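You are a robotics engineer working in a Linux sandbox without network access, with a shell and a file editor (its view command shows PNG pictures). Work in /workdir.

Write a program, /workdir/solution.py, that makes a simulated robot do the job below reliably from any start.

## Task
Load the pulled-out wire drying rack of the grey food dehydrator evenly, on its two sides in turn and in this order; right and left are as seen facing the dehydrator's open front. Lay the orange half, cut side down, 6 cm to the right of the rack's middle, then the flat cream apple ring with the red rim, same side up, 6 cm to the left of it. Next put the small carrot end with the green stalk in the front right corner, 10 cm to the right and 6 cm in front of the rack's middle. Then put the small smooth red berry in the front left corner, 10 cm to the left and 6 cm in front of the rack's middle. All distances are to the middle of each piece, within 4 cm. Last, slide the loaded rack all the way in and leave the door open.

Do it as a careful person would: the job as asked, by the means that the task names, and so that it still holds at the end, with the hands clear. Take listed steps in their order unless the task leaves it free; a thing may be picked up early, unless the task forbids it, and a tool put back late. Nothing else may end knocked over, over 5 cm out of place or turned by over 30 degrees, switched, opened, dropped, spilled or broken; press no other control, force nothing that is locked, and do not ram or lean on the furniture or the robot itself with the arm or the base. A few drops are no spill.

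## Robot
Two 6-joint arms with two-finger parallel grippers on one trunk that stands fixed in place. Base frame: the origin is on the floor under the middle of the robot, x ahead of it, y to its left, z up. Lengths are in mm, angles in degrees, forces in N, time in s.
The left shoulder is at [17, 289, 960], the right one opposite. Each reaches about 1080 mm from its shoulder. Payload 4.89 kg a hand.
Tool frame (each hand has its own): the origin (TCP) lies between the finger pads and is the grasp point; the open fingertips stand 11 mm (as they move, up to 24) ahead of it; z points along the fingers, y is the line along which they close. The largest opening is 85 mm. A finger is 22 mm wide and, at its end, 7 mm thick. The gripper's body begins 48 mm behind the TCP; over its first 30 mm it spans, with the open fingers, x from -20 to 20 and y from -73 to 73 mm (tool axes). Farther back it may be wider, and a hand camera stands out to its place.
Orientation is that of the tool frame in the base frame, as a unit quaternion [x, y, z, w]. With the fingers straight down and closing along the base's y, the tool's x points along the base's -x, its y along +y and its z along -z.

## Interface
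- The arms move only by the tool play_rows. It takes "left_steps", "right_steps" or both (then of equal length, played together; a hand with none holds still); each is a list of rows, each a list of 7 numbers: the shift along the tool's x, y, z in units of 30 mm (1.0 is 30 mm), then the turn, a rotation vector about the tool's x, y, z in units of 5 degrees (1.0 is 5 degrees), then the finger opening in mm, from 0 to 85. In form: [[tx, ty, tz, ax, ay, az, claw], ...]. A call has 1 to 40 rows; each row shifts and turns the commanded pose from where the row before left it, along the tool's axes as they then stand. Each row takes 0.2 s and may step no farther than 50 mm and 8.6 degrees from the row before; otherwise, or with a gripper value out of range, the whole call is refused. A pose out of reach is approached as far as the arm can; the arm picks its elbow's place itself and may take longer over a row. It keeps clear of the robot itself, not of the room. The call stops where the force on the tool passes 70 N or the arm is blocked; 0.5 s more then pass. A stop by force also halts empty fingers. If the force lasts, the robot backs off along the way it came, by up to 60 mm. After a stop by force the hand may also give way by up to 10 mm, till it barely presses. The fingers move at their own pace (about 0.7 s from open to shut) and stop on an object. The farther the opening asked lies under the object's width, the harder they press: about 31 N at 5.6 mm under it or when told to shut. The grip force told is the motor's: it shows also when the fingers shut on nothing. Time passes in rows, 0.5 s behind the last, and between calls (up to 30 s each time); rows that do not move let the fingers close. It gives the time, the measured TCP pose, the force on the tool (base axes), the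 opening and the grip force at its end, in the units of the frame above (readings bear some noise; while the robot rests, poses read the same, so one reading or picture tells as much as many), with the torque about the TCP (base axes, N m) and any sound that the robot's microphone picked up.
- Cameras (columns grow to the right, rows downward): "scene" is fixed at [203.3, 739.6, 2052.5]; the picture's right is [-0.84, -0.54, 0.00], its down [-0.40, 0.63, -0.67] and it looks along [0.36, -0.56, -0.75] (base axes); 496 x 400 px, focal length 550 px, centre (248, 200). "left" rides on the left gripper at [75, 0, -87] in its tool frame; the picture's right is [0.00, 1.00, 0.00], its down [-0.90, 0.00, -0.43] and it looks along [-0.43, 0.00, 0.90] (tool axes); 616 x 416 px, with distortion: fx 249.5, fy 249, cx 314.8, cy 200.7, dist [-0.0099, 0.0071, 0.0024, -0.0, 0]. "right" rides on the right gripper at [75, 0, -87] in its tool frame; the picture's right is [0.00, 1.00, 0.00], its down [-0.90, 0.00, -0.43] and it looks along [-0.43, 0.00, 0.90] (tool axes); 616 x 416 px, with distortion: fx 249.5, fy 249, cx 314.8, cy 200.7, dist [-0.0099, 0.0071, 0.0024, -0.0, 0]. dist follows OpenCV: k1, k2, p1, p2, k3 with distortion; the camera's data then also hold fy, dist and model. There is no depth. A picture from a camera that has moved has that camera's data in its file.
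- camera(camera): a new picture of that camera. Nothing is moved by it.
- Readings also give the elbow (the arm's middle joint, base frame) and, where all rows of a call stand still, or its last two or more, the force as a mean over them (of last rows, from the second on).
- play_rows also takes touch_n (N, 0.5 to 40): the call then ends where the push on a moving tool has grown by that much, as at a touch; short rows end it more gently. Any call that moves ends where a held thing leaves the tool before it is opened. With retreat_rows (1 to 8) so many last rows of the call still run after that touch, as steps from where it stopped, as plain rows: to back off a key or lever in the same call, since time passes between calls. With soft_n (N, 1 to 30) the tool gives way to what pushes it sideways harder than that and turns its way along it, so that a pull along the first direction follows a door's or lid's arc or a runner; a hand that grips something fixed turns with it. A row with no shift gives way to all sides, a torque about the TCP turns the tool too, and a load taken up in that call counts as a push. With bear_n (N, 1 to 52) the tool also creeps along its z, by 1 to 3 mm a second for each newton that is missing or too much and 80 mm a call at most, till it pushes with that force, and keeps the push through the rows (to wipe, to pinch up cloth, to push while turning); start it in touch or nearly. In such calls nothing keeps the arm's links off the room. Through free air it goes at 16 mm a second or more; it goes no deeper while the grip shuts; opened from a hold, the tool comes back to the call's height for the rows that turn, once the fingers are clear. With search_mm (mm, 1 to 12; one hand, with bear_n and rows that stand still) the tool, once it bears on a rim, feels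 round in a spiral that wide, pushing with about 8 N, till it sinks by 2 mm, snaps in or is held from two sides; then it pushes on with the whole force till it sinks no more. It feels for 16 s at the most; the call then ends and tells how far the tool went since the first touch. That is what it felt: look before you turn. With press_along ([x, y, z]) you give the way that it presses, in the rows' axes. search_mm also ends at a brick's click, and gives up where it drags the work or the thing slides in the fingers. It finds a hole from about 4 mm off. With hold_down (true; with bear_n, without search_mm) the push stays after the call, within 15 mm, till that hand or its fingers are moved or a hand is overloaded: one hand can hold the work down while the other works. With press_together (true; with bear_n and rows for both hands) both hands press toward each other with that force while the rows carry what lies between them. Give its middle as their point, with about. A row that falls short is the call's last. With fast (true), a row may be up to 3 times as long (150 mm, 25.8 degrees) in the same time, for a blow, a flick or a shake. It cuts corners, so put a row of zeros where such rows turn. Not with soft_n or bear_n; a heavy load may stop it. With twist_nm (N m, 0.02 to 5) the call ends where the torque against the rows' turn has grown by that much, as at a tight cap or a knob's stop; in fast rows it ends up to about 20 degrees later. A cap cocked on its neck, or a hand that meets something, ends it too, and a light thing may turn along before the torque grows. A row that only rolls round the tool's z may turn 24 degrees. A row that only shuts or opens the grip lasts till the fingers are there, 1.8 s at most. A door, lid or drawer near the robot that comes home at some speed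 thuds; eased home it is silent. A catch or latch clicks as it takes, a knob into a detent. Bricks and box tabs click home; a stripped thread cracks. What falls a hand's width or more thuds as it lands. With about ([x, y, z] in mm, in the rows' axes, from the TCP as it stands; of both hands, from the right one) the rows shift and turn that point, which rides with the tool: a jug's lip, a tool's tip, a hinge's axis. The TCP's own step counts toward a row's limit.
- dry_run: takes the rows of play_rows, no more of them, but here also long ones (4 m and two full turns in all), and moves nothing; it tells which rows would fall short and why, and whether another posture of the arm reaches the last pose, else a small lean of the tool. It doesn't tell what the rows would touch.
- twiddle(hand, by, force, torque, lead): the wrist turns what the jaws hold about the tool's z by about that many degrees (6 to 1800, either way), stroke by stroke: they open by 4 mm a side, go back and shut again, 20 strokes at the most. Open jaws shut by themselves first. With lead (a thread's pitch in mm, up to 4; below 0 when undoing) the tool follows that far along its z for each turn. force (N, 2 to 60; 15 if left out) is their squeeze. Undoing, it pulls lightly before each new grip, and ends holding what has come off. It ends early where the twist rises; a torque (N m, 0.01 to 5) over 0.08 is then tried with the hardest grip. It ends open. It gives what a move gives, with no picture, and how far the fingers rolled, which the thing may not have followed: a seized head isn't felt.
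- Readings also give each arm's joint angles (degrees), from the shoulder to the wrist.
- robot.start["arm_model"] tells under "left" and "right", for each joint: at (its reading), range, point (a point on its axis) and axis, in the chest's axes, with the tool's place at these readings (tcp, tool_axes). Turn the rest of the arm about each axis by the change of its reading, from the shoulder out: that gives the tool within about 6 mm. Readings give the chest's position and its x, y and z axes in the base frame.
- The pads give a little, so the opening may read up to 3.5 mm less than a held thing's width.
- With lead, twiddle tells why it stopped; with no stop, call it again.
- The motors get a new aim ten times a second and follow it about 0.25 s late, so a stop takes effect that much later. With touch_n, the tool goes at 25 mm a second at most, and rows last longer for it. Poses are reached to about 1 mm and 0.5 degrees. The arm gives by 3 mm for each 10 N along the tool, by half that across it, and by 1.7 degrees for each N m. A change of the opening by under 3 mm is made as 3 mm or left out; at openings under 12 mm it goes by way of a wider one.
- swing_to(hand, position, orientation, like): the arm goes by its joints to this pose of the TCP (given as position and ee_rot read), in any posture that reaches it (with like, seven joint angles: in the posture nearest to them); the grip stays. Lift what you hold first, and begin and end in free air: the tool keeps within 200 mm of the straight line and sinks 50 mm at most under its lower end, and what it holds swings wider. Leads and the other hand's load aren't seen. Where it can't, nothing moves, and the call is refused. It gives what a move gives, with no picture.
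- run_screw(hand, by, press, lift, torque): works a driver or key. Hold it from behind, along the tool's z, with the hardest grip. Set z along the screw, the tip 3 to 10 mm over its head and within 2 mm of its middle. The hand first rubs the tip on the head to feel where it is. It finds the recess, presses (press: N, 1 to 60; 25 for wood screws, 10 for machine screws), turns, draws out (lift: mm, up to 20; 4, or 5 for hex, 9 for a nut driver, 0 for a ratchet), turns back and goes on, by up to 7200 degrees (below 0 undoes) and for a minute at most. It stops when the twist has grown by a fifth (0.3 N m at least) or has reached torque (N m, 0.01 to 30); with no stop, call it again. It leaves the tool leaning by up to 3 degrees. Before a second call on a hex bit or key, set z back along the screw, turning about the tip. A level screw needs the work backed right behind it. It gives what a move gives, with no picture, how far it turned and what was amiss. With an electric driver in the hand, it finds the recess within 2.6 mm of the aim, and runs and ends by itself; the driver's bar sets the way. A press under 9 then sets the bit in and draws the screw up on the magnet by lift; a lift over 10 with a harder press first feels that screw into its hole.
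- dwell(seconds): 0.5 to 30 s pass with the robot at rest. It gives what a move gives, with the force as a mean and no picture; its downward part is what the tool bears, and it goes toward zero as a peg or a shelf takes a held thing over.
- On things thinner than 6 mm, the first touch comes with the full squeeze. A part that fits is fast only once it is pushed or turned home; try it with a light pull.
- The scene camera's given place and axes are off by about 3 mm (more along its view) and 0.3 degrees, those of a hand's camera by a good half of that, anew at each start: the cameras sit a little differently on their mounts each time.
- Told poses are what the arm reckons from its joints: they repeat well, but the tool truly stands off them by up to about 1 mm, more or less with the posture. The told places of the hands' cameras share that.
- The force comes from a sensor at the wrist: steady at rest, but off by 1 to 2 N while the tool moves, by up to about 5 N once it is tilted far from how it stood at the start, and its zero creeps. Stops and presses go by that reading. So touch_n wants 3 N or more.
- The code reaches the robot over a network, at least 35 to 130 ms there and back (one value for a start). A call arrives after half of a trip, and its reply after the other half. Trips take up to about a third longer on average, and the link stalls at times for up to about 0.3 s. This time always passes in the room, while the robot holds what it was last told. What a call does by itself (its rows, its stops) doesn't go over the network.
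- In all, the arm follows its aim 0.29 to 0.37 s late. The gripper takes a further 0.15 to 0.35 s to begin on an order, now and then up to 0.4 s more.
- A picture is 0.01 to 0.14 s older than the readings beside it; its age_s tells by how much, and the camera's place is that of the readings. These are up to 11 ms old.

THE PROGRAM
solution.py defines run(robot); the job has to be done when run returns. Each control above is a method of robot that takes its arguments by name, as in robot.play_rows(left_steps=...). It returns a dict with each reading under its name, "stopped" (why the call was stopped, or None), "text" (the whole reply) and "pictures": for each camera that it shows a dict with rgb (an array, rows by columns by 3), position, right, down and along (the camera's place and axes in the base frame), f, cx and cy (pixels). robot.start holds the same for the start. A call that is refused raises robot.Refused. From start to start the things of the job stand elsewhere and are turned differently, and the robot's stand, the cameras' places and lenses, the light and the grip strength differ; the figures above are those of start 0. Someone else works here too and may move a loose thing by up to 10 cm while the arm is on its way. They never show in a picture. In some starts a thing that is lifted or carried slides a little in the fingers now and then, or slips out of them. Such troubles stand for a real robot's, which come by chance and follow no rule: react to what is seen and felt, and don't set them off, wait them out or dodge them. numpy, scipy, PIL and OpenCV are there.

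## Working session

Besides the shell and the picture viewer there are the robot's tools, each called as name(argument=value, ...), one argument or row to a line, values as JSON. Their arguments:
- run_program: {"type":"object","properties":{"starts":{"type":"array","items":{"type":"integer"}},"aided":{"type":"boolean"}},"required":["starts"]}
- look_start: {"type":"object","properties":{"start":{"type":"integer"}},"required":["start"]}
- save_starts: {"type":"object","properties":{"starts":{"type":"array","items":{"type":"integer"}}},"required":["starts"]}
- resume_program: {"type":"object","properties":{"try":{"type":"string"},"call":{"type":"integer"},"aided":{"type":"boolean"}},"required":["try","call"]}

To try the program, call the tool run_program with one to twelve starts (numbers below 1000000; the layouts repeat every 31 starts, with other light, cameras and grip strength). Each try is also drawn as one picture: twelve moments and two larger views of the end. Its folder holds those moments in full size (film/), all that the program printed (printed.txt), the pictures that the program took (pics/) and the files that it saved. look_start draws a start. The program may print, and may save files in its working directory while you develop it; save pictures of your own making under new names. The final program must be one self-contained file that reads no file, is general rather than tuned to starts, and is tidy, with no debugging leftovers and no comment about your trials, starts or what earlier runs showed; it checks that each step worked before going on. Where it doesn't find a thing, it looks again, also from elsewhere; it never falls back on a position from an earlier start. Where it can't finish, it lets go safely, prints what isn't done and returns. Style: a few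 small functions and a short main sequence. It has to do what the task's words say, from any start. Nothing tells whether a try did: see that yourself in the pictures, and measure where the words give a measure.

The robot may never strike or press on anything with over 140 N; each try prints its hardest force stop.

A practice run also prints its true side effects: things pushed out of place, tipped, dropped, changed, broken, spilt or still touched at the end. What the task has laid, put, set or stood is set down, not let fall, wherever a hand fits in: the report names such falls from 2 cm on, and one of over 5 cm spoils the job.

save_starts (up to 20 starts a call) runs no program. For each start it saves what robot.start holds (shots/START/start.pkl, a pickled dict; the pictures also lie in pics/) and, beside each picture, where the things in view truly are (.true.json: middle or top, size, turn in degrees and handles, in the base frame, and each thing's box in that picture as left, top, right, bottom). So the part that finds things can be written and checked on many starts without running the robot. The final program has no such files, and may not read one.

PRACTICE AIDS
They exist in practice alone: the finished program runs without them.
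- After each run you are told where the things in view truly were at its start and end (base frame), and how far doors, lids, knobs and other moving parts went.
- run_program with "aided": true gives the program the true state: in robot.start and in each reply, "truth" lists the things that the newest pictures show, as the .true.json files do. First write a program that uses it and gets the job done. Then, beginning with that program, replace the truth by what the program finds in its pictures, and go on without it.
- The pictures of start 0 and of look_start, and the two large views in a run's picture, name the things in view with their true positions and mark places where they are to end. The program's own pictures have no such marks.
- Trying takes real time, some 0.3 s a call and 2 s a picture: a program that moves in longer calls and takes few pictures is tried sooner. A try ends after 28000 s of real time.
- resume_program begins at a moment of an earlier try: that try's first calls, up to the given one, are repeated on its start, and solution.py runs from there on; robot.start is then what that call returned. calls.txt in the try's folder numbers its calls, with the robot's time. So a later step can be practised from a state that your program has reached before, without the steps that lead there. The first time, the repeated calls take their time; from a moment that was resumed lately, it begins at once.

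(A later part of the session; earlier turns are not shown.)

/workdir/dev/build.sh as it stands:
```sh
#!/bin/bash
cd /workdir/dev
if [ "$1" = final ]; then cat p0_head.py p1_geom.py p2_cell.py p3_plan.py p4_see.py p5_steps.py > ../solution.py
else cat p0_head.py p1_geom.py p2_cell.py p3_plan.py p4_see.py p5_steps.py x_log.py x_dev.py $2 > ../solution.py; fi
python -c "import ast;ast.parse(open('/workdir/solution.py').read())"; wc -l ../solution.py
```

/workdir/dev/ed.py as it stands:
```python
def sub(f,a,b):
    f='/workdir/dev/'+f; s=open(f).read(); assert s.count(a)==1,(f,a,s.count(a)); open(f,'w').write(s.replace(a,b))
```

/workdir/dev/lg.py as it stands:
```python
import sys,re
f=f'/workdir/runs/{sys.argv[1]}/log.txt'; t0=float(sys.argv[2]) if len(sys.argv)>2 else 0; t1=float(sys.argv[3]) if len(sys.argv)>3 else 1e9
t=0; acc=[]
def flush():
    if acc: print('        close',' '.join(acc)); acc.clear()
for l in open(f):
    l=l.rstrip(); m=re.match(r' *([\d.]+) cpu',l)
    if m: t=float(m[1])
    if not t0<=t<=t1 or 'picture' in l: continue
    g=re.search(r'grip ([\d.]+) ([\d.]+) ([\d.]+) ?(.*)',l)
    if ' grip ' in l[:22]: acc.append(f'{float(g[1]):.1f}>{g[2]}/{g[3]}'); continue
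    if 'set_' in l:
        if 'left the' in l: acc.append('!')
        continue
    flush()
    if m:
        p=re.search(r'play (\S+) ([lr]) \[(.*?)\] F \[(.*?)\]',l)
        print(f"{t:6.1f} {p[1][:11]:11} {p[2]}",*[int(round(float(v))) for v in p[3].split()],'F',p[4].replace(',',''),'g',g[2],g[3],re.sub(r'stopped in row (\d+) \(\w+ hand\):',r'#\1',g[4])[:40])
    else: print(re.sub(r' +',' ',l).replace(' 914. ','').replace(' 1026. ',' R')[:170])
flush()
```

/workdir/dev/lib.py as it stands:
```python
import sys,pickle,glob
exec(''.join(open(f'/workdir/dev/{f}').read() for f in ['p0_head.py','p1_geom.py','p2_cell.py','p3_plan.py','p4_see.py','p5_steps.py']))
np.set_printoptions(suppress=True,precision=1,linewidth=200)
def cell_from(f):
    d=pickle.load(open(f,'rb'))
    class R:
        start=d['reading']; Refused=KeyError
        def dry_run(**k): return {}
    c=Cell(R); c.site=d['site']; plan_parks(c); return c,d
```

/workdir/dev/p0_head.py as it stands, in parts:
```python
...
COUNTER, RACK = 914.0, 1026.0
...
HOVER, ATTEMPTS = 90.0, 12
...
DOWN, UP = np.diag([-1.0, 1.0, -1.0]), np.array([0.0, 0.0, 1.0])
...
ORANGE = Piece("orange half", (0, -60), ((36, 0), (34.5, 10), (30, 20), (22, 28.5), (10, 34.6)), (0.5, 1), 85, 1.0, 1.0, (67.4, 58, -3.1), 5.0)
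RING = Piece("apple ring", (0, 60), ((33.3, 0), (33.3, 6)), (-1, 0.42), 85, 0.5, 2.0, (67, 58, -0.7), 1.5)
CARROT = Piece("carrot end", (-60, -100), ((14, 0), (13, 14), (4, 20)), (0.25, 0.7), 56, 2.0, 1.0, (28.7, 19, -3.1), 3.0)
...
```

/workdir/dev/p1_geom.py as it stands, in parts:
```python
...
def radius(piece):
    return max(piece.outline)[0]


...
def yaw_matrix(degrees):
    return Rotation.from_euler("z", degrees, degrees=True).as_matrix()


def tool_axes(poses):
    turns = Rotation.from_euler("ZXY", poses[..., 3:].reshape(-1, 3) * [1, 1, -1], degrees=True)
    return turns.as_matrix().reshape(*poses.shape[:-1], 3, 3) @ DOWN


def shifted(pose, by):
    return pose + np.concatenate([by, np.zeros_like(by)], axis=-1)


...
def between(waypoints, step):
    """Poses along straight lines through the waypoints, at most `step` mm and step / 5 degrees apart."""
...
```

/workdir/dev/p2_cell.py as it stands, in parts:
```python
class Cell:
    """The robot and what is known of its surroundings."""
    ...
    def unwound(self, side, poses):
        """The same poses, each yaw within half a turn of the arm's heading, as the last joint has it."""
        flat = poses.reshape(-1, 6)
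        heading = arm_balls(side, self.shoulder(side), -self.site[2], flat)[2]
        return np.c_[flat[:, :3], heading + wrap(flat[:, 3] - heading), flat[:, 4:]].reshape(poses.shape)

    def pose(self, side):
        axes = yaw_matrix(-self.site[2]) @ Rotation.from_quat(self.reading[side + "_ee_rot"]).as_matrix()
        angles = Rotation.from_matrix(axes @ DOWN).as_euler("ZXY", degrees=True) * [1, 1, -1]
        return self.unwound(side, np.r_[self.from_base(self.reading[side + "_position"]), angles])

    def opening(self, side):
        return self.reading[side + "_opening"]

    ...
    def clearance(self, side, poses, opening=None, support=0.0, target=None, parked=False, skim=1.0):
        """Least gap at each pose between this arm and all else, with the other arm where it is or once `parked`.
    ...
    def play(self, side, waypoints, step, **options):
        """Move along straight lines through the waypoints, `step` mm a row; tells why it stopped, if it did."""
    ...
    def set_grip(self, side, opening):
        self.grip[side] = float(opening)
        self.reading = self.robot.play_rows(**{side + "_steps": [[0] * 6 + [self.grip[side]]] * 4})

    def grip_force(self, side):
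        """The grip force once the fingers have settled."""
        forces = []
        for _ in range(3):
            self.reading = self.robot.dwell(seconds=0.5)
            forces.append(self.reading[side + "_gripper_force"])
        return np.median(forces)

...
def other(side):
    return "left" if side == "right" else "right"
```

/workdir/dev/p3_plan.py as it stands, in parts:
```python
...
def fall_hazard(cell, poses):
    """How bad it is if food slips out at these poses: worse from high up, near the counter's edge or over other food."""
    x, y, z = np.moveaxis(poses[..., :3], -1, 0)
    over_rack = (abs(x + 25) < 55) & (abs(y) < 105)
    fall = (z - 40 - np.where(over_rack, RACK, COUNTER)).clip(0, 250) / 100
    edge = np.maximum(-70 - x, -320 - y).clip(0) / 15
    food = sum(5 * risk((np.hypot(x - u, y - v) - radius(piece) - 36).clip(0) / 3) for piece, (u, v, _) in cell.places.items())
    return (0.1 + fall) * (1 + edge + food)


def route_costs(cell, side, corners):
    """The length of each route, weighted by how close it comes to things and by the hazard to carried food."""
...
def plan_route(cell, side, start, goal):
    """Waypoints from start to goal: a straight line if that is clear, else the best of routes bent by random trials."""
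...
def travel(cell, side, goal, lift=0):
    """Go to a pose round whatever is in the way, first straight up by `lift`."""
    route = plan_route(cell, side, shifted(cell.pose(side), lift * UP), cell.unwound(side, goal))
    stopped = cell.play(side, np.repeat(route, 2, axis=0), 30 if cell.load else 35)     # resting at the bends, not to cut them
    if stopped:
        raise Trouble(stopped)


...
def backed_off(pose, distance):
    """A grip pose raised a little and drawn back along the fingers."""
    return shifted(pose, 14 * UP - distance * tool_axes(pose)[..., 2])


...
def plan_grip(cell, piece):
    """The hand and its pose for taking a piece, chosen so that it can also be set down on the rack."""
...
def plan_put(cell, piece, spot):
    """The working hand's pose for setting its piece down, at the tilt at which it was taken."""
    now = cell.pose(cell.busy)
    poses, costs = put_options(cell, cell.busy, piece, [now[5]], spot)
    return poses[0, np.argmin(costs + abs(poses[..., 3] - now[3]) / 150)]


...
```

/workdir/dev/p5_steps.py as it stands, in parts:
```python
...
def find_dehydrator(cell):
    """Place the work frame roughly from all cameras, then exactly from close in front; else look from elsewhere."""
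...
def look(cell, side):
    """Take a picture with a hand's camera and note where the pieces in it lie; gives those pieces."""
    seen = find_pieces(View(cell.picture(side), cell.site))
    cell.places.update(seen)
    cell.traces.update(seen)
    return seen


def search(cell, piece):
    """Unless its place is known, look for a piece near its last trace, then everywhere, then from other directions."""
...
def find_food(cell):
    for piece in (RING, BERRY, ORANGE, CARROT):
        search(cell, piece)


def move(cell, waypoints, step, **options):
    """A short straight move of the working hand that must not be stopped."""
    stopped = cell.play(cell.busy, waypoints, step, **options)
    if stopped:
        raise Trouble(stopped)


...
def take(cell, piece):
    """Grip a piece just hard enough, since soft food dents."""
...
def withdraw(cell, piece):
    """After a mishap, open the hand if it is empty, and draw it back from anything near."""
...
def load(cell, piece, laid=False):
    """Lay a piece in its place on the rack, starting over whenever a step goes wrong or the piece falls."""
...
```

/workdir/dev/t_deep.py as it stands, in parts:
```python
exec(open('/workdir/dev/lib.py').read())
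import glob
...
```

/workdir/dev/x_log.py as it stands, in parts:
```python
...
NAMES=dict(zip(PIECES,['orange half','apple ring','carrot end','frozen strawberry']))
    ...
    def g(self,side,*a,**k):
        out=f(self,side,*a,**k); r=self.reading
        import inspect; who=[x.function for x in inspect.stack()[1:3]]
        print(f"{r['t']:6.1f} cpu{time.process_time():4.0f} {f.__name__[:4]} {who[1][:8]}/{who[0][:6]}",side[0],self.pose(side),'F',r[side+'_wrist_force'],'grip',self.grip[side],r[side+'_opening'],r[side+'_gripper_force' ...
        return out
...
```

run_program(
  starts=[1],
  aided=true,
)

```text
start 1: the program ran to its end; ended at 462 s after 288 calls; force stops 0; side effects: none; picture: runs/048_start1/film.png
truly, at the start (base frame, mm): orange half middle [893.0, -300.0, 932.0], turned -90.0 degrees; dehydrator middle rack top [750.0, -40.0, 1026.0], turned -90.0 degrees; apple ring middle [656.0, 321.0, 917.0], turned 93.0 degrees; carrot end middle [734.0, -397.0, 924.0], turned 119.0 degrees; frozen strawberry middle [797.0, 542.0, 927.0], turned 86.0 degrees; dehydrator middle tray middle [768.0, -40.0, 1024.0], slid to 170.0 (shut 0.0, open 170.0); dehydrator dial middle [792.0, -150.0, 1196.0], turned to 0.0 degrees (shut 0.0, open 180.0); dehydrator door middle [652.0, 183.0, 1041.0], turned to 115.0 degrees (shut 0.0, open 115.0)
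truly, at the end (base frame, mm): orange half middle [816.0, -261.0, 932.0], turned -93.0 degrees; dehydrator middle rack top [750.0, -40.0, 1026.0], turned -90.0 degrees; apple ring middle [656.0, 321.0, 917.0], turned 93.0 degrees; carrot end middle [738.0, -397.0, 924.0], turned 119.0 degrees; frozen strawberry middle [797.0, 542.0, 927.0], turned 86.0 degrees; dehydrator middle tray middle [768.0, -40.0, 1024.0], slid to 170.0 (shut 0.0, open 170.0); dehydrator dial middle [792.0, -150.0, 1196.0], turned to 0.0 degrees (shut 0.0, open 180.0); dehydrator top tray middle [938.0, -40.0, 1094.0], slid to 0.0 (shut 0.0, open 170.0); dehydrator bottom tray middle [938.0, -40.0, 954.0], slid to 0.0 (shut 0.0, open 170.0); food dehydrator middle [956.0, -40.0, 1071.0], turned -90.0 degrees; pot cabinet drawer middle [814.0, -120.0, 785.0], slid to 0.0 (shut 0.0, open 384.0); food dehydrator cord middle [1169.0, -260.0, 963.0]; food dehydrator plug middle [1225.0, -320.0, 1080.0], turned -90.0 degrees
truly, parts that move: dehydrator middle tray slides from 0 (shut) to 170 (open) mm: 170 at the start, 170 to 170 on the way, 170 at the end; dehydrator dial turns from 0 (shut) to 180 (open) degrees: 0 at the start, 0 to 0 on the way, 0 at the end; dehydrator door turns from 0 (shut) to 115 (open) degrees: 115 at the start, 115 to 115 on the way, 115 at the end; dehydrator top tray slides from 0 (shut) to 170 (open) mm: 0 at the start, 0 to 0 on the way, 0 at the end; egg cooker lid turns from 0 (shut) to 100 (open) degrees: -0 at the start, -0 to -0 on the way, -0 at the end; egg cooker button slides from 0 (shut) to 3 (open) mm: -0 at the start, -0 to -0 on the way, -0 at the end; pot cabinet drawer slides from 0 (shut) to 384 (open) mm: 0 at the start, 0 to 0 on the way,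 0 at the end; dehydrator bottom tray slides from 0 (shut) to 170 (open) mm: 0 at the start, 0 to 0 on the way, 0 at the end
carrot end tilt 10 27.5 6.3 [ 3.2  0.5 16.9]
    0 27.5 6.7 [ 3.2 -0.  17.3] 
    1 27.5 6.5 [ 3.4  0.1 16.9] 
    2 27.5 6.0 [ 2.9  0.4 17.7] 
    3 27.5 6.5 [ 3.5 -0.5 17.3] 
    4 27.5 6.4 [ 3.3  0.  17.2] 
    5 27.5 6.7 [ 3.2  0.5 16.8] 
orange half tilt 30 66.8 7.4 [-0.6  0.1  3.6]
    0 66.8 7.6 [-0.2  0.6  3.7] 
    1 66.8 7.2 [-0.4  0.1  3.9] 
    2 66.8 7.6 [-0.3 -0.1  3.9] 
    3 66.8 7.3 [-0.4 -0.3  3.2] 
    4 66.8 7.6 [-0.2  0.7  3.4] 
    5 66.8 7.2 [ 0.2 -0.   3.9] 
orange half tilt 30 63.2 26.2 [-1.  -0.2  4.2]
    0 63.2 20.6 [-1.3 -0.   5.3] 
    1 63.2 20.7 [-1.6 -0.8  4.4] 
    2 63.2 20.6 [-0.8  0.5  4.4] 
    3 63.2 20.8 [-1.3 -0.3  4.5] 
    4 60.9 18.3 [-0.7  0.3  9.3] 
    5 60.9 18.4 [-0.5  0.2  9.4] 
carrot end tilt 10 27.5 6.4 [ 3.2  0.2 17.5]
    0 27.5 6.7 [ 2.4  0.5 17.5] 
    1 27.5 6.3 [ 2.3  0.4 17.8] 
    2 27.5 6.5 [ 2.5 -0.2 17.3] 
    3 27.5 6.0 [ 3.1 -0.2 17.6] 
    4 27.5 6.3 [ 2.4  0.3 17.6] 
    5 27.5 6.7 [ 3.1  0.1 17.2] 
orange half tilt 30 64.9 11.0 [-1.1  0.1  4.3]
    0 64.9 10.5 [-0.4  0.2  3.9] 
    1 64.9 10.7 [-1.6  0.2  3.6] 
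    2 64.9 10.6 [-1.1 -0.   4.6] 
    3 64.9 10.7 [-1.   0.1  4.3] 
    4 64.9 10.3 [-1.2  0.3  3.5] 
    5 64.9 10.2 [-0.4 -0.6  3.9] 
orange half tilt 30 63.2 20.8 [-0.5 -0.1  4.1]
    0 63.2 20.4 [-1.4 -0.3  4.5] 
    1 63.2 20.7 [-1.1 -0.7  4.7] 
    2 63.2 20.1 [-0.9  0.3  4.8] 
    3 63.2 20.3 [-0.9 -0.2  4.4] 
    4 63.2 20.3 [-0.9  0.   4.5] 
    5 63.2 20.6 [-0.7  0.2  4.4] 
orange half tilt 30 66.4 5.1 [-0.4  0.6  3. ]
    0 64.9 0.2 [ 38.5 -17.4  80. ] stopped in row 12 (r
trouble it is not where it was
```

```bash
cd /workdir/dev; cat > x_exp.py <<'E'

def run(robot):
    import io,contextlib
    cell=Cell(robot); buf=io.StringIO(); quiet=lambda: contextlib.redirect_stdout(buf)
    with quiet():
        find_dehydrator(cell); find_food(cell)
    def rel(piece):
        side=cell.busy
        t={t['name']:t for t in robot.camera(camera=side)['truth']}.get(NAMES[piece])
        if t is None: return np.full(4,99.)
        R=Rotation.from_quat(cell.reading[side+'_ee_rot']).as_matrix()
        return np.r_[(np.array(t['centre'])-cell.reading[side+'_position'])@R,t['tilt']]
    for piece,tight in ((ORANGE,8),(CARROT,2),(RING,0),(ORANGE,8),(RING,0),(CARROT,2),(RING,2),(ORANGE,8),(RING,2)):
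        try:
            with quiet():
                cell.tried=[]; search(cell,piece); take(cell,piece); side=cell.busy
                if tight: cell.set_grip(side,cell.grip[side]-tight+3.5*(tight<3)); cell.set_grip(side,cell.grip[side]-3.5*(tight<3))
                f=cell.grip_force(side)
            home=cell.pose(side); r0=rel(piece); print(piece.name,'tilt %.0f'%home[5],cell.opening(side),f,r0)
            h=60 if piece is RING else 110
            d=np.array([60.*np.sign(20-home[0]),0,h])
            for k in range(8):
                with quiet(): st=cell.play(side,[shifted(home,50*UP),shifted(home,d),shifted(home,h*UP),shifted(home,d),shifted(home,50*UP)],30)
                r=rel(piece)
                if st or abs(r-r0).max()>1.8: print('   ',k,cell.opening(side),cell.reading[side+'_gripper_force'],r-r0,(st or '')[:20])
                r0=r
                if st: break
            with quiet():
                if not st: cell.play(side,[shifted(home,20*UP),home],2,touch_n=3)
                cell.load=[]; cell.set_grip(side,piece.opening); cell.traces[piece]=home[:3]
                move(cell,[backed_off(cell.pose(side),d) for d in (0,HOVER)],12); look(cell,side)
        except Trouble as e:
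            print('trouble',e)
            with quiet(): withdraw(cell,piece)
E
./build.sh dev x_exp.py
```

```text
912 ../solution.py
```

run_program(
  starts=[1,29,21],
  aided=true,
)

```text
start 1: the program ran to its end; ended at 578 s after 377 calls; force stops 0; side effects: none; picture: runs/049_start1/film.png
truly, at the start (base frame, mm): orange half middle [893.0, -300.0, 932.0], turned -90.0 degrees; dehydrator middle rack top [750.0, -40.0, 1026.0], turned -90.0 degrees; apple ring middle [656.0, 321.0, 917.0], turned 93.0 degrees; carrot end middle [734.0, -397.0, 924.0], turned 119.0 degrees; frozen strawberry middle [797.0, 542.0, 927.0], turned 86.0 degrees; dehydrator middle tray middle [768.0, -40.0, 1024.0], slid to 170.0 (shut 0.0, open 170.0); dehydrator dial middle [792.0, -150.0, 1196.0], turned to 0.0 degrees (shut 0.0, open 180.0); dehydrator door middle [652.0, 183.0, 1041.0], turned to 115.0 degrees (shut 0.0, open 115.0)
truly, at the end (base frame, mm): orange half middle [801.0, -294.0, 932.0], turned -86.0 degrees; dehydrator middle rack top [750.0, -40.0, 1026.0], turned -90.0 degrees; apple ring middle [799.0, 327.0, 917.0], turned 92.0 degrees; carrot end middle [738.0, -394.0, 924.0], turned 124.0 degrees; frozen strawberry middle [797.0, 542.0, 927.0], turned 86.0 degrees; dehydrator middle tray middle [768.0, -40.0, 1024.0], slid to 170.0 (shut 0.0, open 170.0); dehydrator door middle [652.0, 183.0, 1041.0], turned to 115.0 degrees (shut 0.0, open 115.0); egg cooker button middle [837.0, 568.0, 940.0], slid to -0.0 (shut 0.0, open 3.0); egg cooker lid middle [933.0, 560.0, 1027.0], turned to -0.0 degrees (shut 0.0, open 100.0); gadget cabinet top drawer middle [823.0, 480.0, 785.0], slid to 0.0 (shut 0.0, open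 400.0); egg cooker middle [951.0, 560.0, 952.0], turned -90.0 degrees; lid middle [1093.0, 260.0, 1033.0], turned -90.0 degrees; wide-mouth jar middle [1093.0, 260.0, 975.0], turned -90.0 degrees; dehydrator top tray middle [938.0, -40.0, 1094.0], slid to 0.0 (shut 0.0, open 170.0); egg cooker cord middle [1154.0, 446.0, 960.0]; dehydrator bottom tray middle [938.0, -40.0, 954.0], slid to 0.0 (shut 0.0, open 170.0)
truly, parts that move: dehydrator middle tray slides from 0 (shut) to 170 (open) mm: 170 at the start, 170 to 170 on the way, 170 at the end; dehydrator dial turns from 0 (shut) to 180 (open) degrees: 0 at the start, 0 to 0 on the way, 0 at the end; dehydrator door turns from 0 (shut) to 115 (open) degrees: 115 at the start, 115 to 115 on the way, 115 at the end; egg cooker lid turns from 0 (shut) to 100 (open) degrees: -0 at the start, -0 to -0 on the way, -0 at the end; egg cooker button slides from 0 (shut) to 3 (open) mm: -0 at the start, -0 to -0 on the way, -0 at the end; dehydrator top tray slides from 0 (shut) to 170 (open) mm: 0 at the start, 0 to 0 on the way, 0 at the end; dehydrator bottom tray slides from 0 (shut) to 170 (open) mm: 0 at the start, 0 to 0 on the way, 0 at the end; pot cabinet drawer slides from 0 (shut) to 384 (open) mm: 0 at the start, 0 to 0 on the way, 0 at the end
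orange half tilt 30 64.5 20.9 [-1.8  0.1  4.8  0. ]
    0 57.1 0.0 [64.1 13.3 41.3  0. ] stopped in row 14 (r
carrot end tilt 10 27.5 11.8 [ 2.3  0.1 16.9  0. ]
    1 27.5 11.8 [0.1 0.2 2.2 0. ] 
apple ring tilt 15 65.9 2.2 [ 9.4 -0.1 16.2  0. ]
    0 64.9 0.0 [ 8.9 16.2 48.5  0. ] stopped in row 14 (l
orange half tilt 30 64.0 24.2 [-1.7  0.2  4.7  0. ]
    5 56.7 0.1 [ 15.9 -23.1 118.2   0. ] stopped in row 10 (r
trouble it is not where it was
carrot end tilt 15 27.5 12.3 [ 5.9  0.2 16.9  0. ]
    1 27.5 12.4 [ 0.7 -0.2  2.1  0. ] 
apple ring tilt 15 63.2 5.3 [ 9.4 -0.6 16.5  0. ]
    1 61.1 0.1 [-19.4  19.8  57.7   0. ] stopped in row 13 (l
orange half tilt 30 64.0 24.1 [-1.   0.2  4.2  0. ]
    3 53.1 0.0 [ 43.2  -4.9 101.2   0. ] stopped in row 5 (ri
apple ring tilt 15 65.1 5.0 [ 8.3  0.4 17.   0. ]

start 29: the program ran to its end; ended at 764 s after 437 calls; force stops 0; side effects: orange half broken; picture: runs/049_start29/film.png
truly, at the start (base frame, mm): orange half middle [903.0, -100.0, 932.0], turned -90.0 degrees; dehydrator middle rack top [700.0, 160.0, 1026.0], turned -90.0 degrees; apple ring middle [706.0, 547.0, 917.0], turned -104.0 degrees; carrot end middle [727.0, -178.0, 924.0], turned 54.0 degrees; frozen strawberry middle [671.0, 771.0, 927.0], turned -97.0 degrees; dehydrator middle tray middle [718.0, 160.0, 1024.0], slid to 170.0 (shut 0.0, open 170.0); dehydrator door middle [602.0, 383.0, 1041.0], turned to 115.0 degrees (shut 0.0, open 115.0); dehydrator dial middle [742.0, 50.0, 1196.0], turned to 0.0 degrees (shut 0.0, open 180.0)
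truly, at the end (base frame, mm): orange half middle [837.0, -95.0, 932.0], turned -88.0 degrees; dehydrator middle rack top [700.0, 160.0, 1026.0], turned -90.0 degrees; apple ring middle [687.0, 550.0, 917.0], turned -83.0 degrees; carrot end middle [728.0, -177.0, 924.0], turned 56.0 degrees; frozen strawberry middle [671.0, 771.0, 927.0], turned -97.0 degrees; dehydrator middle tray middle [718.0, 160.0, 1024.0], slid to 170.0 (shut 0.0, open 170.0); dehydrator door middle [602.0, 383.0, 1041.0], turned to 115.0 degrees (shut 0.0, open 115.0); egg cooker button middle [788.0, 768.0, 940.0], slid to -0.0 (shut 0.0, open 3.0); egg cooker lid middle [883.0, 760.0, 1027.0], turned to -0.0 degrees (shut 0.0, open 100.0); egg cooker middle [901.0, 760.0, 952.0], turned -90.0 degrees; lid middle [1103.0, 460.0, 1033.0], turned -90.0 degrees; wide-mouth jar middle [1103.0, 460.0, 975.0], turned -90.0 degrees; egg cooker cord middle [1105.0, 646.0, 960.0]; dehydrator top tray middle [888.0, 160.0, 1094.0], slid to 0.0 (shut 0.0, open 170.0); food dehydrator middle [906.0, 160.0, 1071.0], turned -90.0 degrees
truly, parts that move: dehydrator middle tray slides from 0 (shut) to 170 (open) mm: 170 at the start, 170 to 170 on the way, 170 at the end; dehydrator door turns from 0 (shut) to 115 (open) degrees: 115 at the start, 115 to 115 on the way, 115 at the end; dehydrator dial turns from 0 (shut) to 180 (open) degrees: 0 at the start, 0 to 0 on the way, 0 at the end; dehydrator top tray slides from 0 (shut) to 170 (open) mm: 0 at the start, 0 to 0 on the way, 0 at the end; dehydrator bottom tray slides from 0 (shut) to 170 (open) mm: 0 at the start, 0 to 0 on the way, 0 at the end; pot cabinet drawer slides from 0 (shut) to 384 (open) mm: 0 at the start, 0 to 0 on the way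, 0 at the end; dehydrator fan turns from 0 (shut) to 360 (open) degrees: -0 at the start, -0 to -0 on the way, -0 at the end; egg cooker button slides from 0 (shut) to 3 (open) mm: -0 at the start, -0 to -0 on the way, -0 at the end
orange half tilt -50 61.2 17.8 [ 3.7 -0.6  5.9  0. ]
carrot end tilt 10 27.5 14.0 [ 4.7  0.4 16.3  0. ]
    3 27.2 13.9 [0.2 0.8 4.3 0. ] 
apple ring tilt 15 66.4 1.6 [ 9.3 -0.6 16.   0. ]
    4 65.5 0.0 [22.9  7.5 52.5  0. ] stopped in row 12 (l
orange half tilt -50 58.9 24.6 [ 2.1 -0.3  6.4  0. ]
    1 53.3 0.1 [-115.8   -0.3   35.7    0. ] stopped in row 7 (ri
apple ring tilt 15 67.1 1.6 [ 9.3 -0.2 15.7  0. ]
carrot end tilt 10 27.5 17.1 [ 3.9 -0.2 16.7  0. ]
    2 27.2 16.7 [0.8 0.7 2.9 0. ] 
apple ring tilt 15 66.4 4.1 [ 7.5 -0.6 16.5  0. ]
    6 64.4 0.0 [-33.8  15.5  71.1   0. ] stopped in row 10 (l
orange half tilt 30 58.9 24.7 [2.3 0.5 3.3 0. ]
    0 56.0 25.5 [-1.  -0.9  3.3  5. ] 
    7 50.0 0.1 [28.9  2.4 39.5 -6. ] stopped in row 13 (r
apple ring tilt 15 64.4 6.9 [10.4  0.2 16.1  0. ]
    7 61.2 0.0 [51.  -7.3 40.3  0. ] stopped in row 13 (l

start 21: the program ran to its end; ended at 705 s after 450 calls; force stops 0; side effects: orange half broken; orange half was dropped, not set down; orange half was let fall 7 cm into its place; apple ring was let fall 4 cm into its place; picture: runs/049_start21/film.png
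truly, at the start (base frame, mm): orange half middle [200.0, -722.0, 932.0], turned 138.0 degrees; dehydrator middle rack top [502.0, -559.0, 1026.0], turned -135.0 degrees; apple ring middle [715.0, -234.0, 917.0], turned 36.0 degrees; carrot end middle [282.0, -757.0, 924.0], turned -154.0 degrees; frozen strawberry middle [827.0, -225.0, 927.0], turned 105.0 degrees; dehydrator middle tray middle [515.0, -571.0, 1024.0], slid to 170.0 (shut 0.0, open 170.0); dehydrator dial middle [454.0, -666.0, 1196.0], turned to 0.0 degrees (shut 0.0, open 180.0); upper pantry left door middle [115.0, -1043.0, 1597.0], turned to 0.0 degrees (shut 0.0, open 92.0); dehydrator door middle [591.0, -332.0, 1041.0], turned to 115.0 degrees (shut 0.0, open 115.0)
truly, at the end (base frame, mm): orange half middle [215.0, -714.0, 932.0], turned 148.0 degrees; dehydrator middle rack top [502.0, -559.0, 1026.0], turned -135.0 degrees; apple ring middle [732.0, -251.0, 917.0], turned 42.0 degrees; carrot end middle [279.0, -754.0, 924.0], turned -159.0 degrees; frozen strawberry middle [827.0, -225.0, 927.0], turned 105.0 degrees; dehydrator middle tray middle [515.0, -571.0, 1024.0], slid to 170.0 (shut 0.0, open 170.0); dehydrator door middle [591.0, -332.0, 1041.0], turned to 115.0 degrees (shut 0.0, open 115.0); egg cooker button middle [994.0, -190.0, 940.0], slid to -0.0 (shut 0.0, open 3.0); gadget cabinet top drawer middle [921.0, -242.0, 785.0], slid to 0.0 (shut 0.0, open 400.0); egg cooker lid middle [1055.0, -263.0, 1027.0], turned to -0.0 degrees (shut 0.0, open 100.0); lid middle [869.0, -545.0, 1033.0], turned -135.0 degrees; egg cooker middle [1068.0, -276.0, 952.0], turned -135.0 degrees; wide-mouth jar middle [869.0, -545.0, 975.0], turned -135.0 degrees; upper pantry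 left door middle [115.0, -1043.0, 1597.0], turned to 0.0 degrees (shut 0.0, open 92.0); dehydrator dial middle [454.0, -666.0, 1196.0], turned to 0.0 degrees (shut 0.0, open 180.0)
truly, parts that move: dehydrator middle tray slides from 0 (shut) to 170 (open) mm: 170 at the start, 170 to 170 on the way, 170 at the end; dehydrator dial turns from 0 (shut) to 180 (open) degrees: 0 at the start, 0 to 0 on the way, 0 at the end; upper pantry left door turns from 0 (shut) to 92 (open) degrees: 0 at the start, 0 to 0 on the way, 0 at the end; dehydrator door turns from 0 (shut) to 115 (open) degrees: 115 at the start, 115 to 115 on the way, 115 at the end; dehydrator top tray slides from 0 (shut) to 170 (open) mm: 0 at the start, 0 to 0 on the way, 0 at the end; egg cooker button slides from 0 (shut) to 3 (open) mm: -0 at the start, -0 to -0 on the way, -0 at the end; egg cooker lid turns from 0 (shut) to 100 (open) degrees: -0 at the start, -0 to -0 on the way, -0 at the end; pot cabinet drawer slides from 0 (shut) to 384 (open) mm: 0 at the start, 0 to 0 on the way, 0 at the end
orange half tilt 30 60.5 22.8 [-1.8  1.3  5.8  0. ]
    0 56.3 0.1 [61.7 -8.1 88.9  0. ] stopped in row 7 (ri
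carrot end tilt 5 27.5 19.1 [ 0.3  0.9 16.4  0. ]
    6 27.2 18.9 [1.3 0.2 4.3 0. ] 
apple ring tilt 55 63.5 1.9 [10.8 -0.  13.8  0. ]
    0 62.8 0.0 [ 68.  -20.7   6.4   0. ] stopped in row 11 (l
orange half tilt 30 54.7 22.5 [-0.1  1.3  4.8  0. ]
    2 53.6 17.4 [ 2.5 -0.3  3.3  0. ] 
    3 52.7 14.5 [1.5 0.3 1.8 1. ] 
apple ring tilt 55 65.5 1.0 [10.6 -0.4 13.2  0. ]
carrot end tilt 5 27.5 20.0 [ 1.5  0.  16.8  0. ]
    6 27.5 20.0 [0.4 0.  3.8 0. ] 
apple ring tilt 55 63.2 2.5 [ 9.5  0.2 16.   0. ]
trouble it is not where it was
apple ring tilt 55 60.8 5.3 [10.9 -0.  13.7  0. ]
    3 58.9 0.0 [67.9 -1.3  4.1  0. ] stopped in row 11 (l
```

```bash
cd /workdir/runs; cat > ../dev/falls.py <<'E'
import sys,re,pickle,glob,numpy as np,os
np.set_printoptions(suppress=True,precision=0,linewidth=200)
for d in sys.argv[1:]:
    f=d+'/log.txt'
    if not os.path.exists(f): continue
    L=open(f).read().split('\n'); last=None; pic=0
    for i,l in enumerate(L):
        m=re.match(r' +picture (\d+)',l)
        if m: pic=int(m[1])
        m=re.match(r' *([\d.]+) cpu *\d+ (\w+) (\S+) ([lr]) \[(.*?)\] F \[.*?\] grip ([\d.]+) ([\d.]+) ([\d.]+) ?(.*)',l)
        if not m: continue
        if m[2]=='play' and 'put' in m[3] and 'left the' in m[9]:
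            name=re.search(r'Trying the (.*?) again',L[i+1])
            if not name: continue
            name=name[1].replace('berry','frozen strawberry'); land=None
            for k in range(pic+1,pic+6):
                try: p=pickle.load(open(f'{d}/p{k:03d}.pkl','rb'))
                except Exception: break
                T={t['name']:t for t in p['truth'] or []}
                if name in T:
                    s=p['site']; a=np.radians(s[2]); R=np.array([[np.cos(a),-np.sin(a),0],[np.sin(a),np.cos(a),0],[0,0,1]])
                    land=((np.array(T[name]['centre'])-[*s[:2],0])@R,T[name]['tilt']); break
            print(d,name[:6],'from',np.array(last[5].split(),float)[:2],'row',re.search(r'row (\d+)',m[9])[1],'stop',np.array(m[5].split(),float),'land',land)
        last=m
E
python ../dev/falls.py 025_* 027_* 037_* 043_start21 043_start1 046_*
```

```text
025_start18 orange from [ 221. -262.] row 10 stop [ -13. -255. 1044. -132.   -0.  -50.] land (array([  26., -254.,  932.]), 0)
025_start29 orange from [ 197. -260.] row 8 stop [  41. -277. 1030.  162.    0.  -46.] land (array([ 104., -302.,  932.]), 0)
025_start29 apple  from [  9. 386.] row 7 stop [  18.  354. 1126.  -35.    0.   11.] land (array([ 36., 380., 917.]), 0)
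027_start21 orange from [ -98. -329.] row 5 stop [ -75. -264.  963.   29.    0.   27.] land (array([ -95., -315.,  932.]), 0)
027_start21 apple  from [-86. 383.] row 24 stop [ -38.   68. 1118.    1.    0.   54.] land (array([ -51.,   79., 1029.]), 0)
037_start21 apple  from [-82. 383.] row 14 stop [ -40.  245. 1255.  -12.    0.   54.] land (array([-31., 273., 917.]), 0)
037_start21 apple  from [-34. 275.] row 6 stop [-128.  347.  957.   98.    0.  -46.] land (array([-39., 274., 917.]), 0)
037_start21 carrot from [-63. -97.] row 22 stop [ -54. -293. 1009.  -51.    3.   -4.] land (array([ -56., -284.,  924.]), 0)
043_start21 apple  from [-81. 380.] row 26 stop [ -38.   72. 1064. -176.   -0.  -56.] land (array([-108.,   85.,  917.]), 0)
043_start21 apple  from [-112.   86.] row 10 stop [ -99.   82. 1072.   -6.   -0.   52.] land (array([-247.,   92.,    3.]), 180)
043_start1 apple  from [-101.  354.] row 9 stop [ -21.  317. 1128.  -64.    0.   19.] land (array([  -3.,   60., 1029.]), 0)
043_start1 apple  from [56. 46.] row 3 stop [  18.   48. 1066.   -6.    0.   44.] land (array([  72.,   45., 1029.]), 0)
046_start1 orange from [ 140. -258.] row 9 stop [  22. -254.  997.   14.   -0.   34.] land (array([  46., -269.,  932.]), 0)
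046_start1 orange from [  42. -267.] row 10 stop [ -27. -209. 1054.    8.    0.   31.] land (array([   7., -243.,  932.]), 0)
046_start1 orange from [   4. -241.] row 14 stop [ -54.  -89. 1082.    5.   -0.   36.] land (array([ -44.,  -96., 1044.]), 0)
046_start1 orange from [-46. -92.] row 6 stop [ -32.  -77. 1073.  -20.   -0.   30.] land (array([ -37.,  -85., 1044.]), 0)
046_start1 apple  from [-101.  353.] row 24 stop [ -60.   96. 1194.  -43.   -0.   11.] land (array([-235.,  211.,    3.]), 0)
```

```bash
cd /workdir/dev; python - <<'E'
from ed import sub
sub('p3_plan.py','''    edge = np.maximum(-70 - x, -320 - y).clip(0) / 15
''','''    edge = (np.maximum(-90 - x, -335 - y) + 30 * fall).clip(0) / 15
''')
sub('p3_plan.py','''np.repeat(route, 2, axis=0), 30 if cell.load else 35)''','''np.repeat(route, 2, axis=0), 40)''')
E
./build.sh dev; cat > t_route.py <<'E'
exec(open('/workdir/dev/lib.py').read())
import time
for run,place in (('046_start1',(-101,357)),('046_start8',(27,376)),('046_start21',(-78,381)),('046_start13',(-94,404))):
    c,d=cell_from(sorted(glob.glob(f'/workdir/runs/{run}/p0*.pkl'))[3])
    c.places={ORANGE:np.r_[ORANGE.goal,RACK],RING:np.r_[place,COUNTER]}
    side,pose=plan_grip(c,RING); c.busy=side
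    poses={side:pose,other(side):c.parks[other(side)]}; c.pose=lambda s:poses[s]; c.opening=lambda s:65
    foot=c.places.pop(RING); rim = foot + 12 * UP + (radius(RING) - 12) * yaw_matrix(range(0, 360, 60))[:, :, 0]
    c.load = [(*m, 12) for m in (rim - pose[:3]) @ tool_axes(pose)]
    goal=shifted(plan_put(c,RING,np.r_[RING.goal,RACK]),28*UP); t=time.time()
    r=plan_route(c,side,shifted(pose,25*UP),c.unwound(side,goal))
    print(run,side,'%.1fs'%(time.time()-t),'rows',len(between(np.repeat(r,2,axis=0),40)),'gap',c.clearance(side,between(r,8)).min()); print(r.round())
E
python t_route.py
```

```text
878 ../solution.py
046_start1 left 2.9s rows 25 gap 24.6661376953125
[[ -99.  356.  959.  -25.    0.   15.]
 [   6.  376. 1024.  -32.    0.   15.]
 [  22.  262. 1220.  -31.    0.   20.]
 [ -32.   86. 1215.  -33.    0.   11.]
 [ -10.   59. 1074.  -30.    0.   15.]]
046_start8 left 2.8s rows 24 gap 24.336334228515625
[[  29.  377.  959.   25.    0.   15.]
 [  10.  300. 1224.   19.    0.   12.]
 [ -19.  100. 1218.   23.    0.   20.]
 [ -52.   70. 1117.   29.    0.   17.]
 [ -10.   62. 1074.   40.    0.   15.]]Traceback (most recent call last):
  File "/workdir/dev/t_route.py", line 11, in <module>
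    r=plan_route(c,side,shifted(pose,25*UP),c.unwound(side,goal))
  File "<string>", line 355, in plan_route
Trouble: no clear way for the left arm
```

```bash
cd /workdir/dev; cat > t_route2.py <<'E'
exec(open('/workdir/dev/lib.py').read())
_ic=is_clear
def is_clear(cell,side,route,margin):
    poses=between(route,8); g=cell.clearance(side,poses); ok=_ic(cell,side,route,margin)
    print(margin,ok,'ends %.0f %.0f min %.1f at'%(g[0],g[-1],g.min()),poses[g.argmin()].round(),'cost %.0f'%route_costs(cell,side,np.array(route)))
    return ok
for run,place in (('046_start21',(-78,381)),):
    c,d=cell_from(sorted(glob.glob(f'/workdir/runs/{run}/p0*.pkl'))[3])
    c.places={ORANGE:np.r_[ORANGE.goal,RACK],RING:np.r_[place,COUNTER]}
    side,pose=plan_grip(c,RING); c.busy=side
    poses={side:pose,other(side):c.parks[other(side)]}; c.pose=lambda s:poses[s]; c.opening=lambda s:65
    foot=c.places.pop(RING); rim = foot + 12 * UP + (radius(RING) - 12) * yaw_matrix(range(0, 360, 60))[:, :, 0]
    c.load = [(*m, 12) for m in (rim - pose[:3]) @ tool_axes(pose)]
    goal=shifted(plan_put(c,RING,np.r_[RING.goal,RACK]),28*UP); print(side,pose,goal)
    r=plan_route(c,side,shifted(pose,25*UP),c.unwound(side,goal)); print(r.round())
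E
python t_route2.py; python lg.py 046_start21 90 175 | cut -c1-110
```

```text
left [-85.2 384.3 932.6 155.    0.  -60. ] [  -7.9   60.  1072.6 -180.     0.   -60. ]
12 False ends 25 0 min -5.2 at [-123.  104. 1038. -169.    0.  -60.] cost 57885
12 False ends 25 0 min -7.5 at [-121.  125. 1038. -163.    0.  -58.] cost 67334
12 False ends 25 0 min -14.9 at [ -66.   66. 1030. -178.    0.  -55.] cost 89214
12 False ends 25 0 min -54.0 at [ -54.  218. 1021. -199.    0.  -59.] cost 174064
10 False ends 25 0 min -5.6 at [-120.  110. 1039. -168.    0.  -60.] cost 53698
10 False ends 25 0 min -7.6 at [-117.  114. 1038. -168.    0.  -57.] cost 55100
10 False ends 25 0 min -14.9 at [ -65.   69. 1030. -177.    0.  -55.] cost 87574
10 False ends 25 0 min -56.1 at [ -55.  222. 1021. -199.    0.  -59.] cost 172302
8 False ends 25 0 min -4.8 at [-120.  106. 1040. -169.    0.  -60.] cost 52854
8 False ends 25 0 min -9.3 at [-120.  110. 1036. -169.    0.  -57.] cost 53092
8 False ends 25 0 min -0.5 at [-123.  104. 1045. -171.    0.  -55.] cost 53249
8 False ends 25 0 min -56.1 at [ -55.  222. 1021. -199.    0.  -52.] cost 165165
  93.7 put/move    r -33 -41 1141 -30 0 25 F 0.5 -1.3 -0.2 g 85.1 0.1 
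 seen orange half[ -1.4 -61. R] carrot end[ -17.3 -295.4]
  99.2 use_arm/tra r -125 -479 1280 -44 0 0 F 1.3 -0.3 -0.3 g 85.1 0.0 
 106.4 reach_fo/tr l -154 409 1000 -20 0 55 F 0.5 0.5 0.5 g 85.1 0.1 
 seen apple ring[-74.8 379.8] berry[ -6.3 465.6]
 109.8 reach_fo/mo l -108 392 967 -20 0 55 F 0.4 0.5 0.7 g 85.1 0.0 
 seen apple ring[-74.3 379.7]
 112.3 reach_fo/mo l -81 382 948 -20 0 55 F 0.1 0.8 0.4 g 85.1 0.0 
 114.1 reach_fo/mo l -81 382 934 -20 0 55 F 0.1 0.2 0.3 g 85.1 0.0 
 116.4 take/reach_ l -81 382 929 -20 0 55 F 0.2 -0.1 1.8 g 85.1 0.0 #9 TOUCH
 117.4 reach_fo/mo l -81 382 933 -20 0 55 F 0.2 0.2 0.4 g 85.1 0.2 
        close 67.0>67.1/0.0 66.3>66.4/0.1 65.6>66.4/0.1 64.9>65.5/1.0 ! 64.2>64.8/0.1 63.5>64.1/1.1 62.8>63.5/
 170.9 put/travel  l -8 59 1072 0 0 55 F 0.5 0.5 0.1 g 63.5 1.6 
 172.4 load/put    l -7 60 1056 0 0 55 F 0.2 0.2 -0.3 g 63.5 2.2 Traceback (most recent call last):
  File "/workdir/dev/t_route2.py", line 15, in <module>
    r=plan_route(c,side,shifted(pose,25*UP),c.unwound(side,goal)); print(r.round())
  File "<string>", line 355, in plan_route
Trouble: no clear way for the left arm
```

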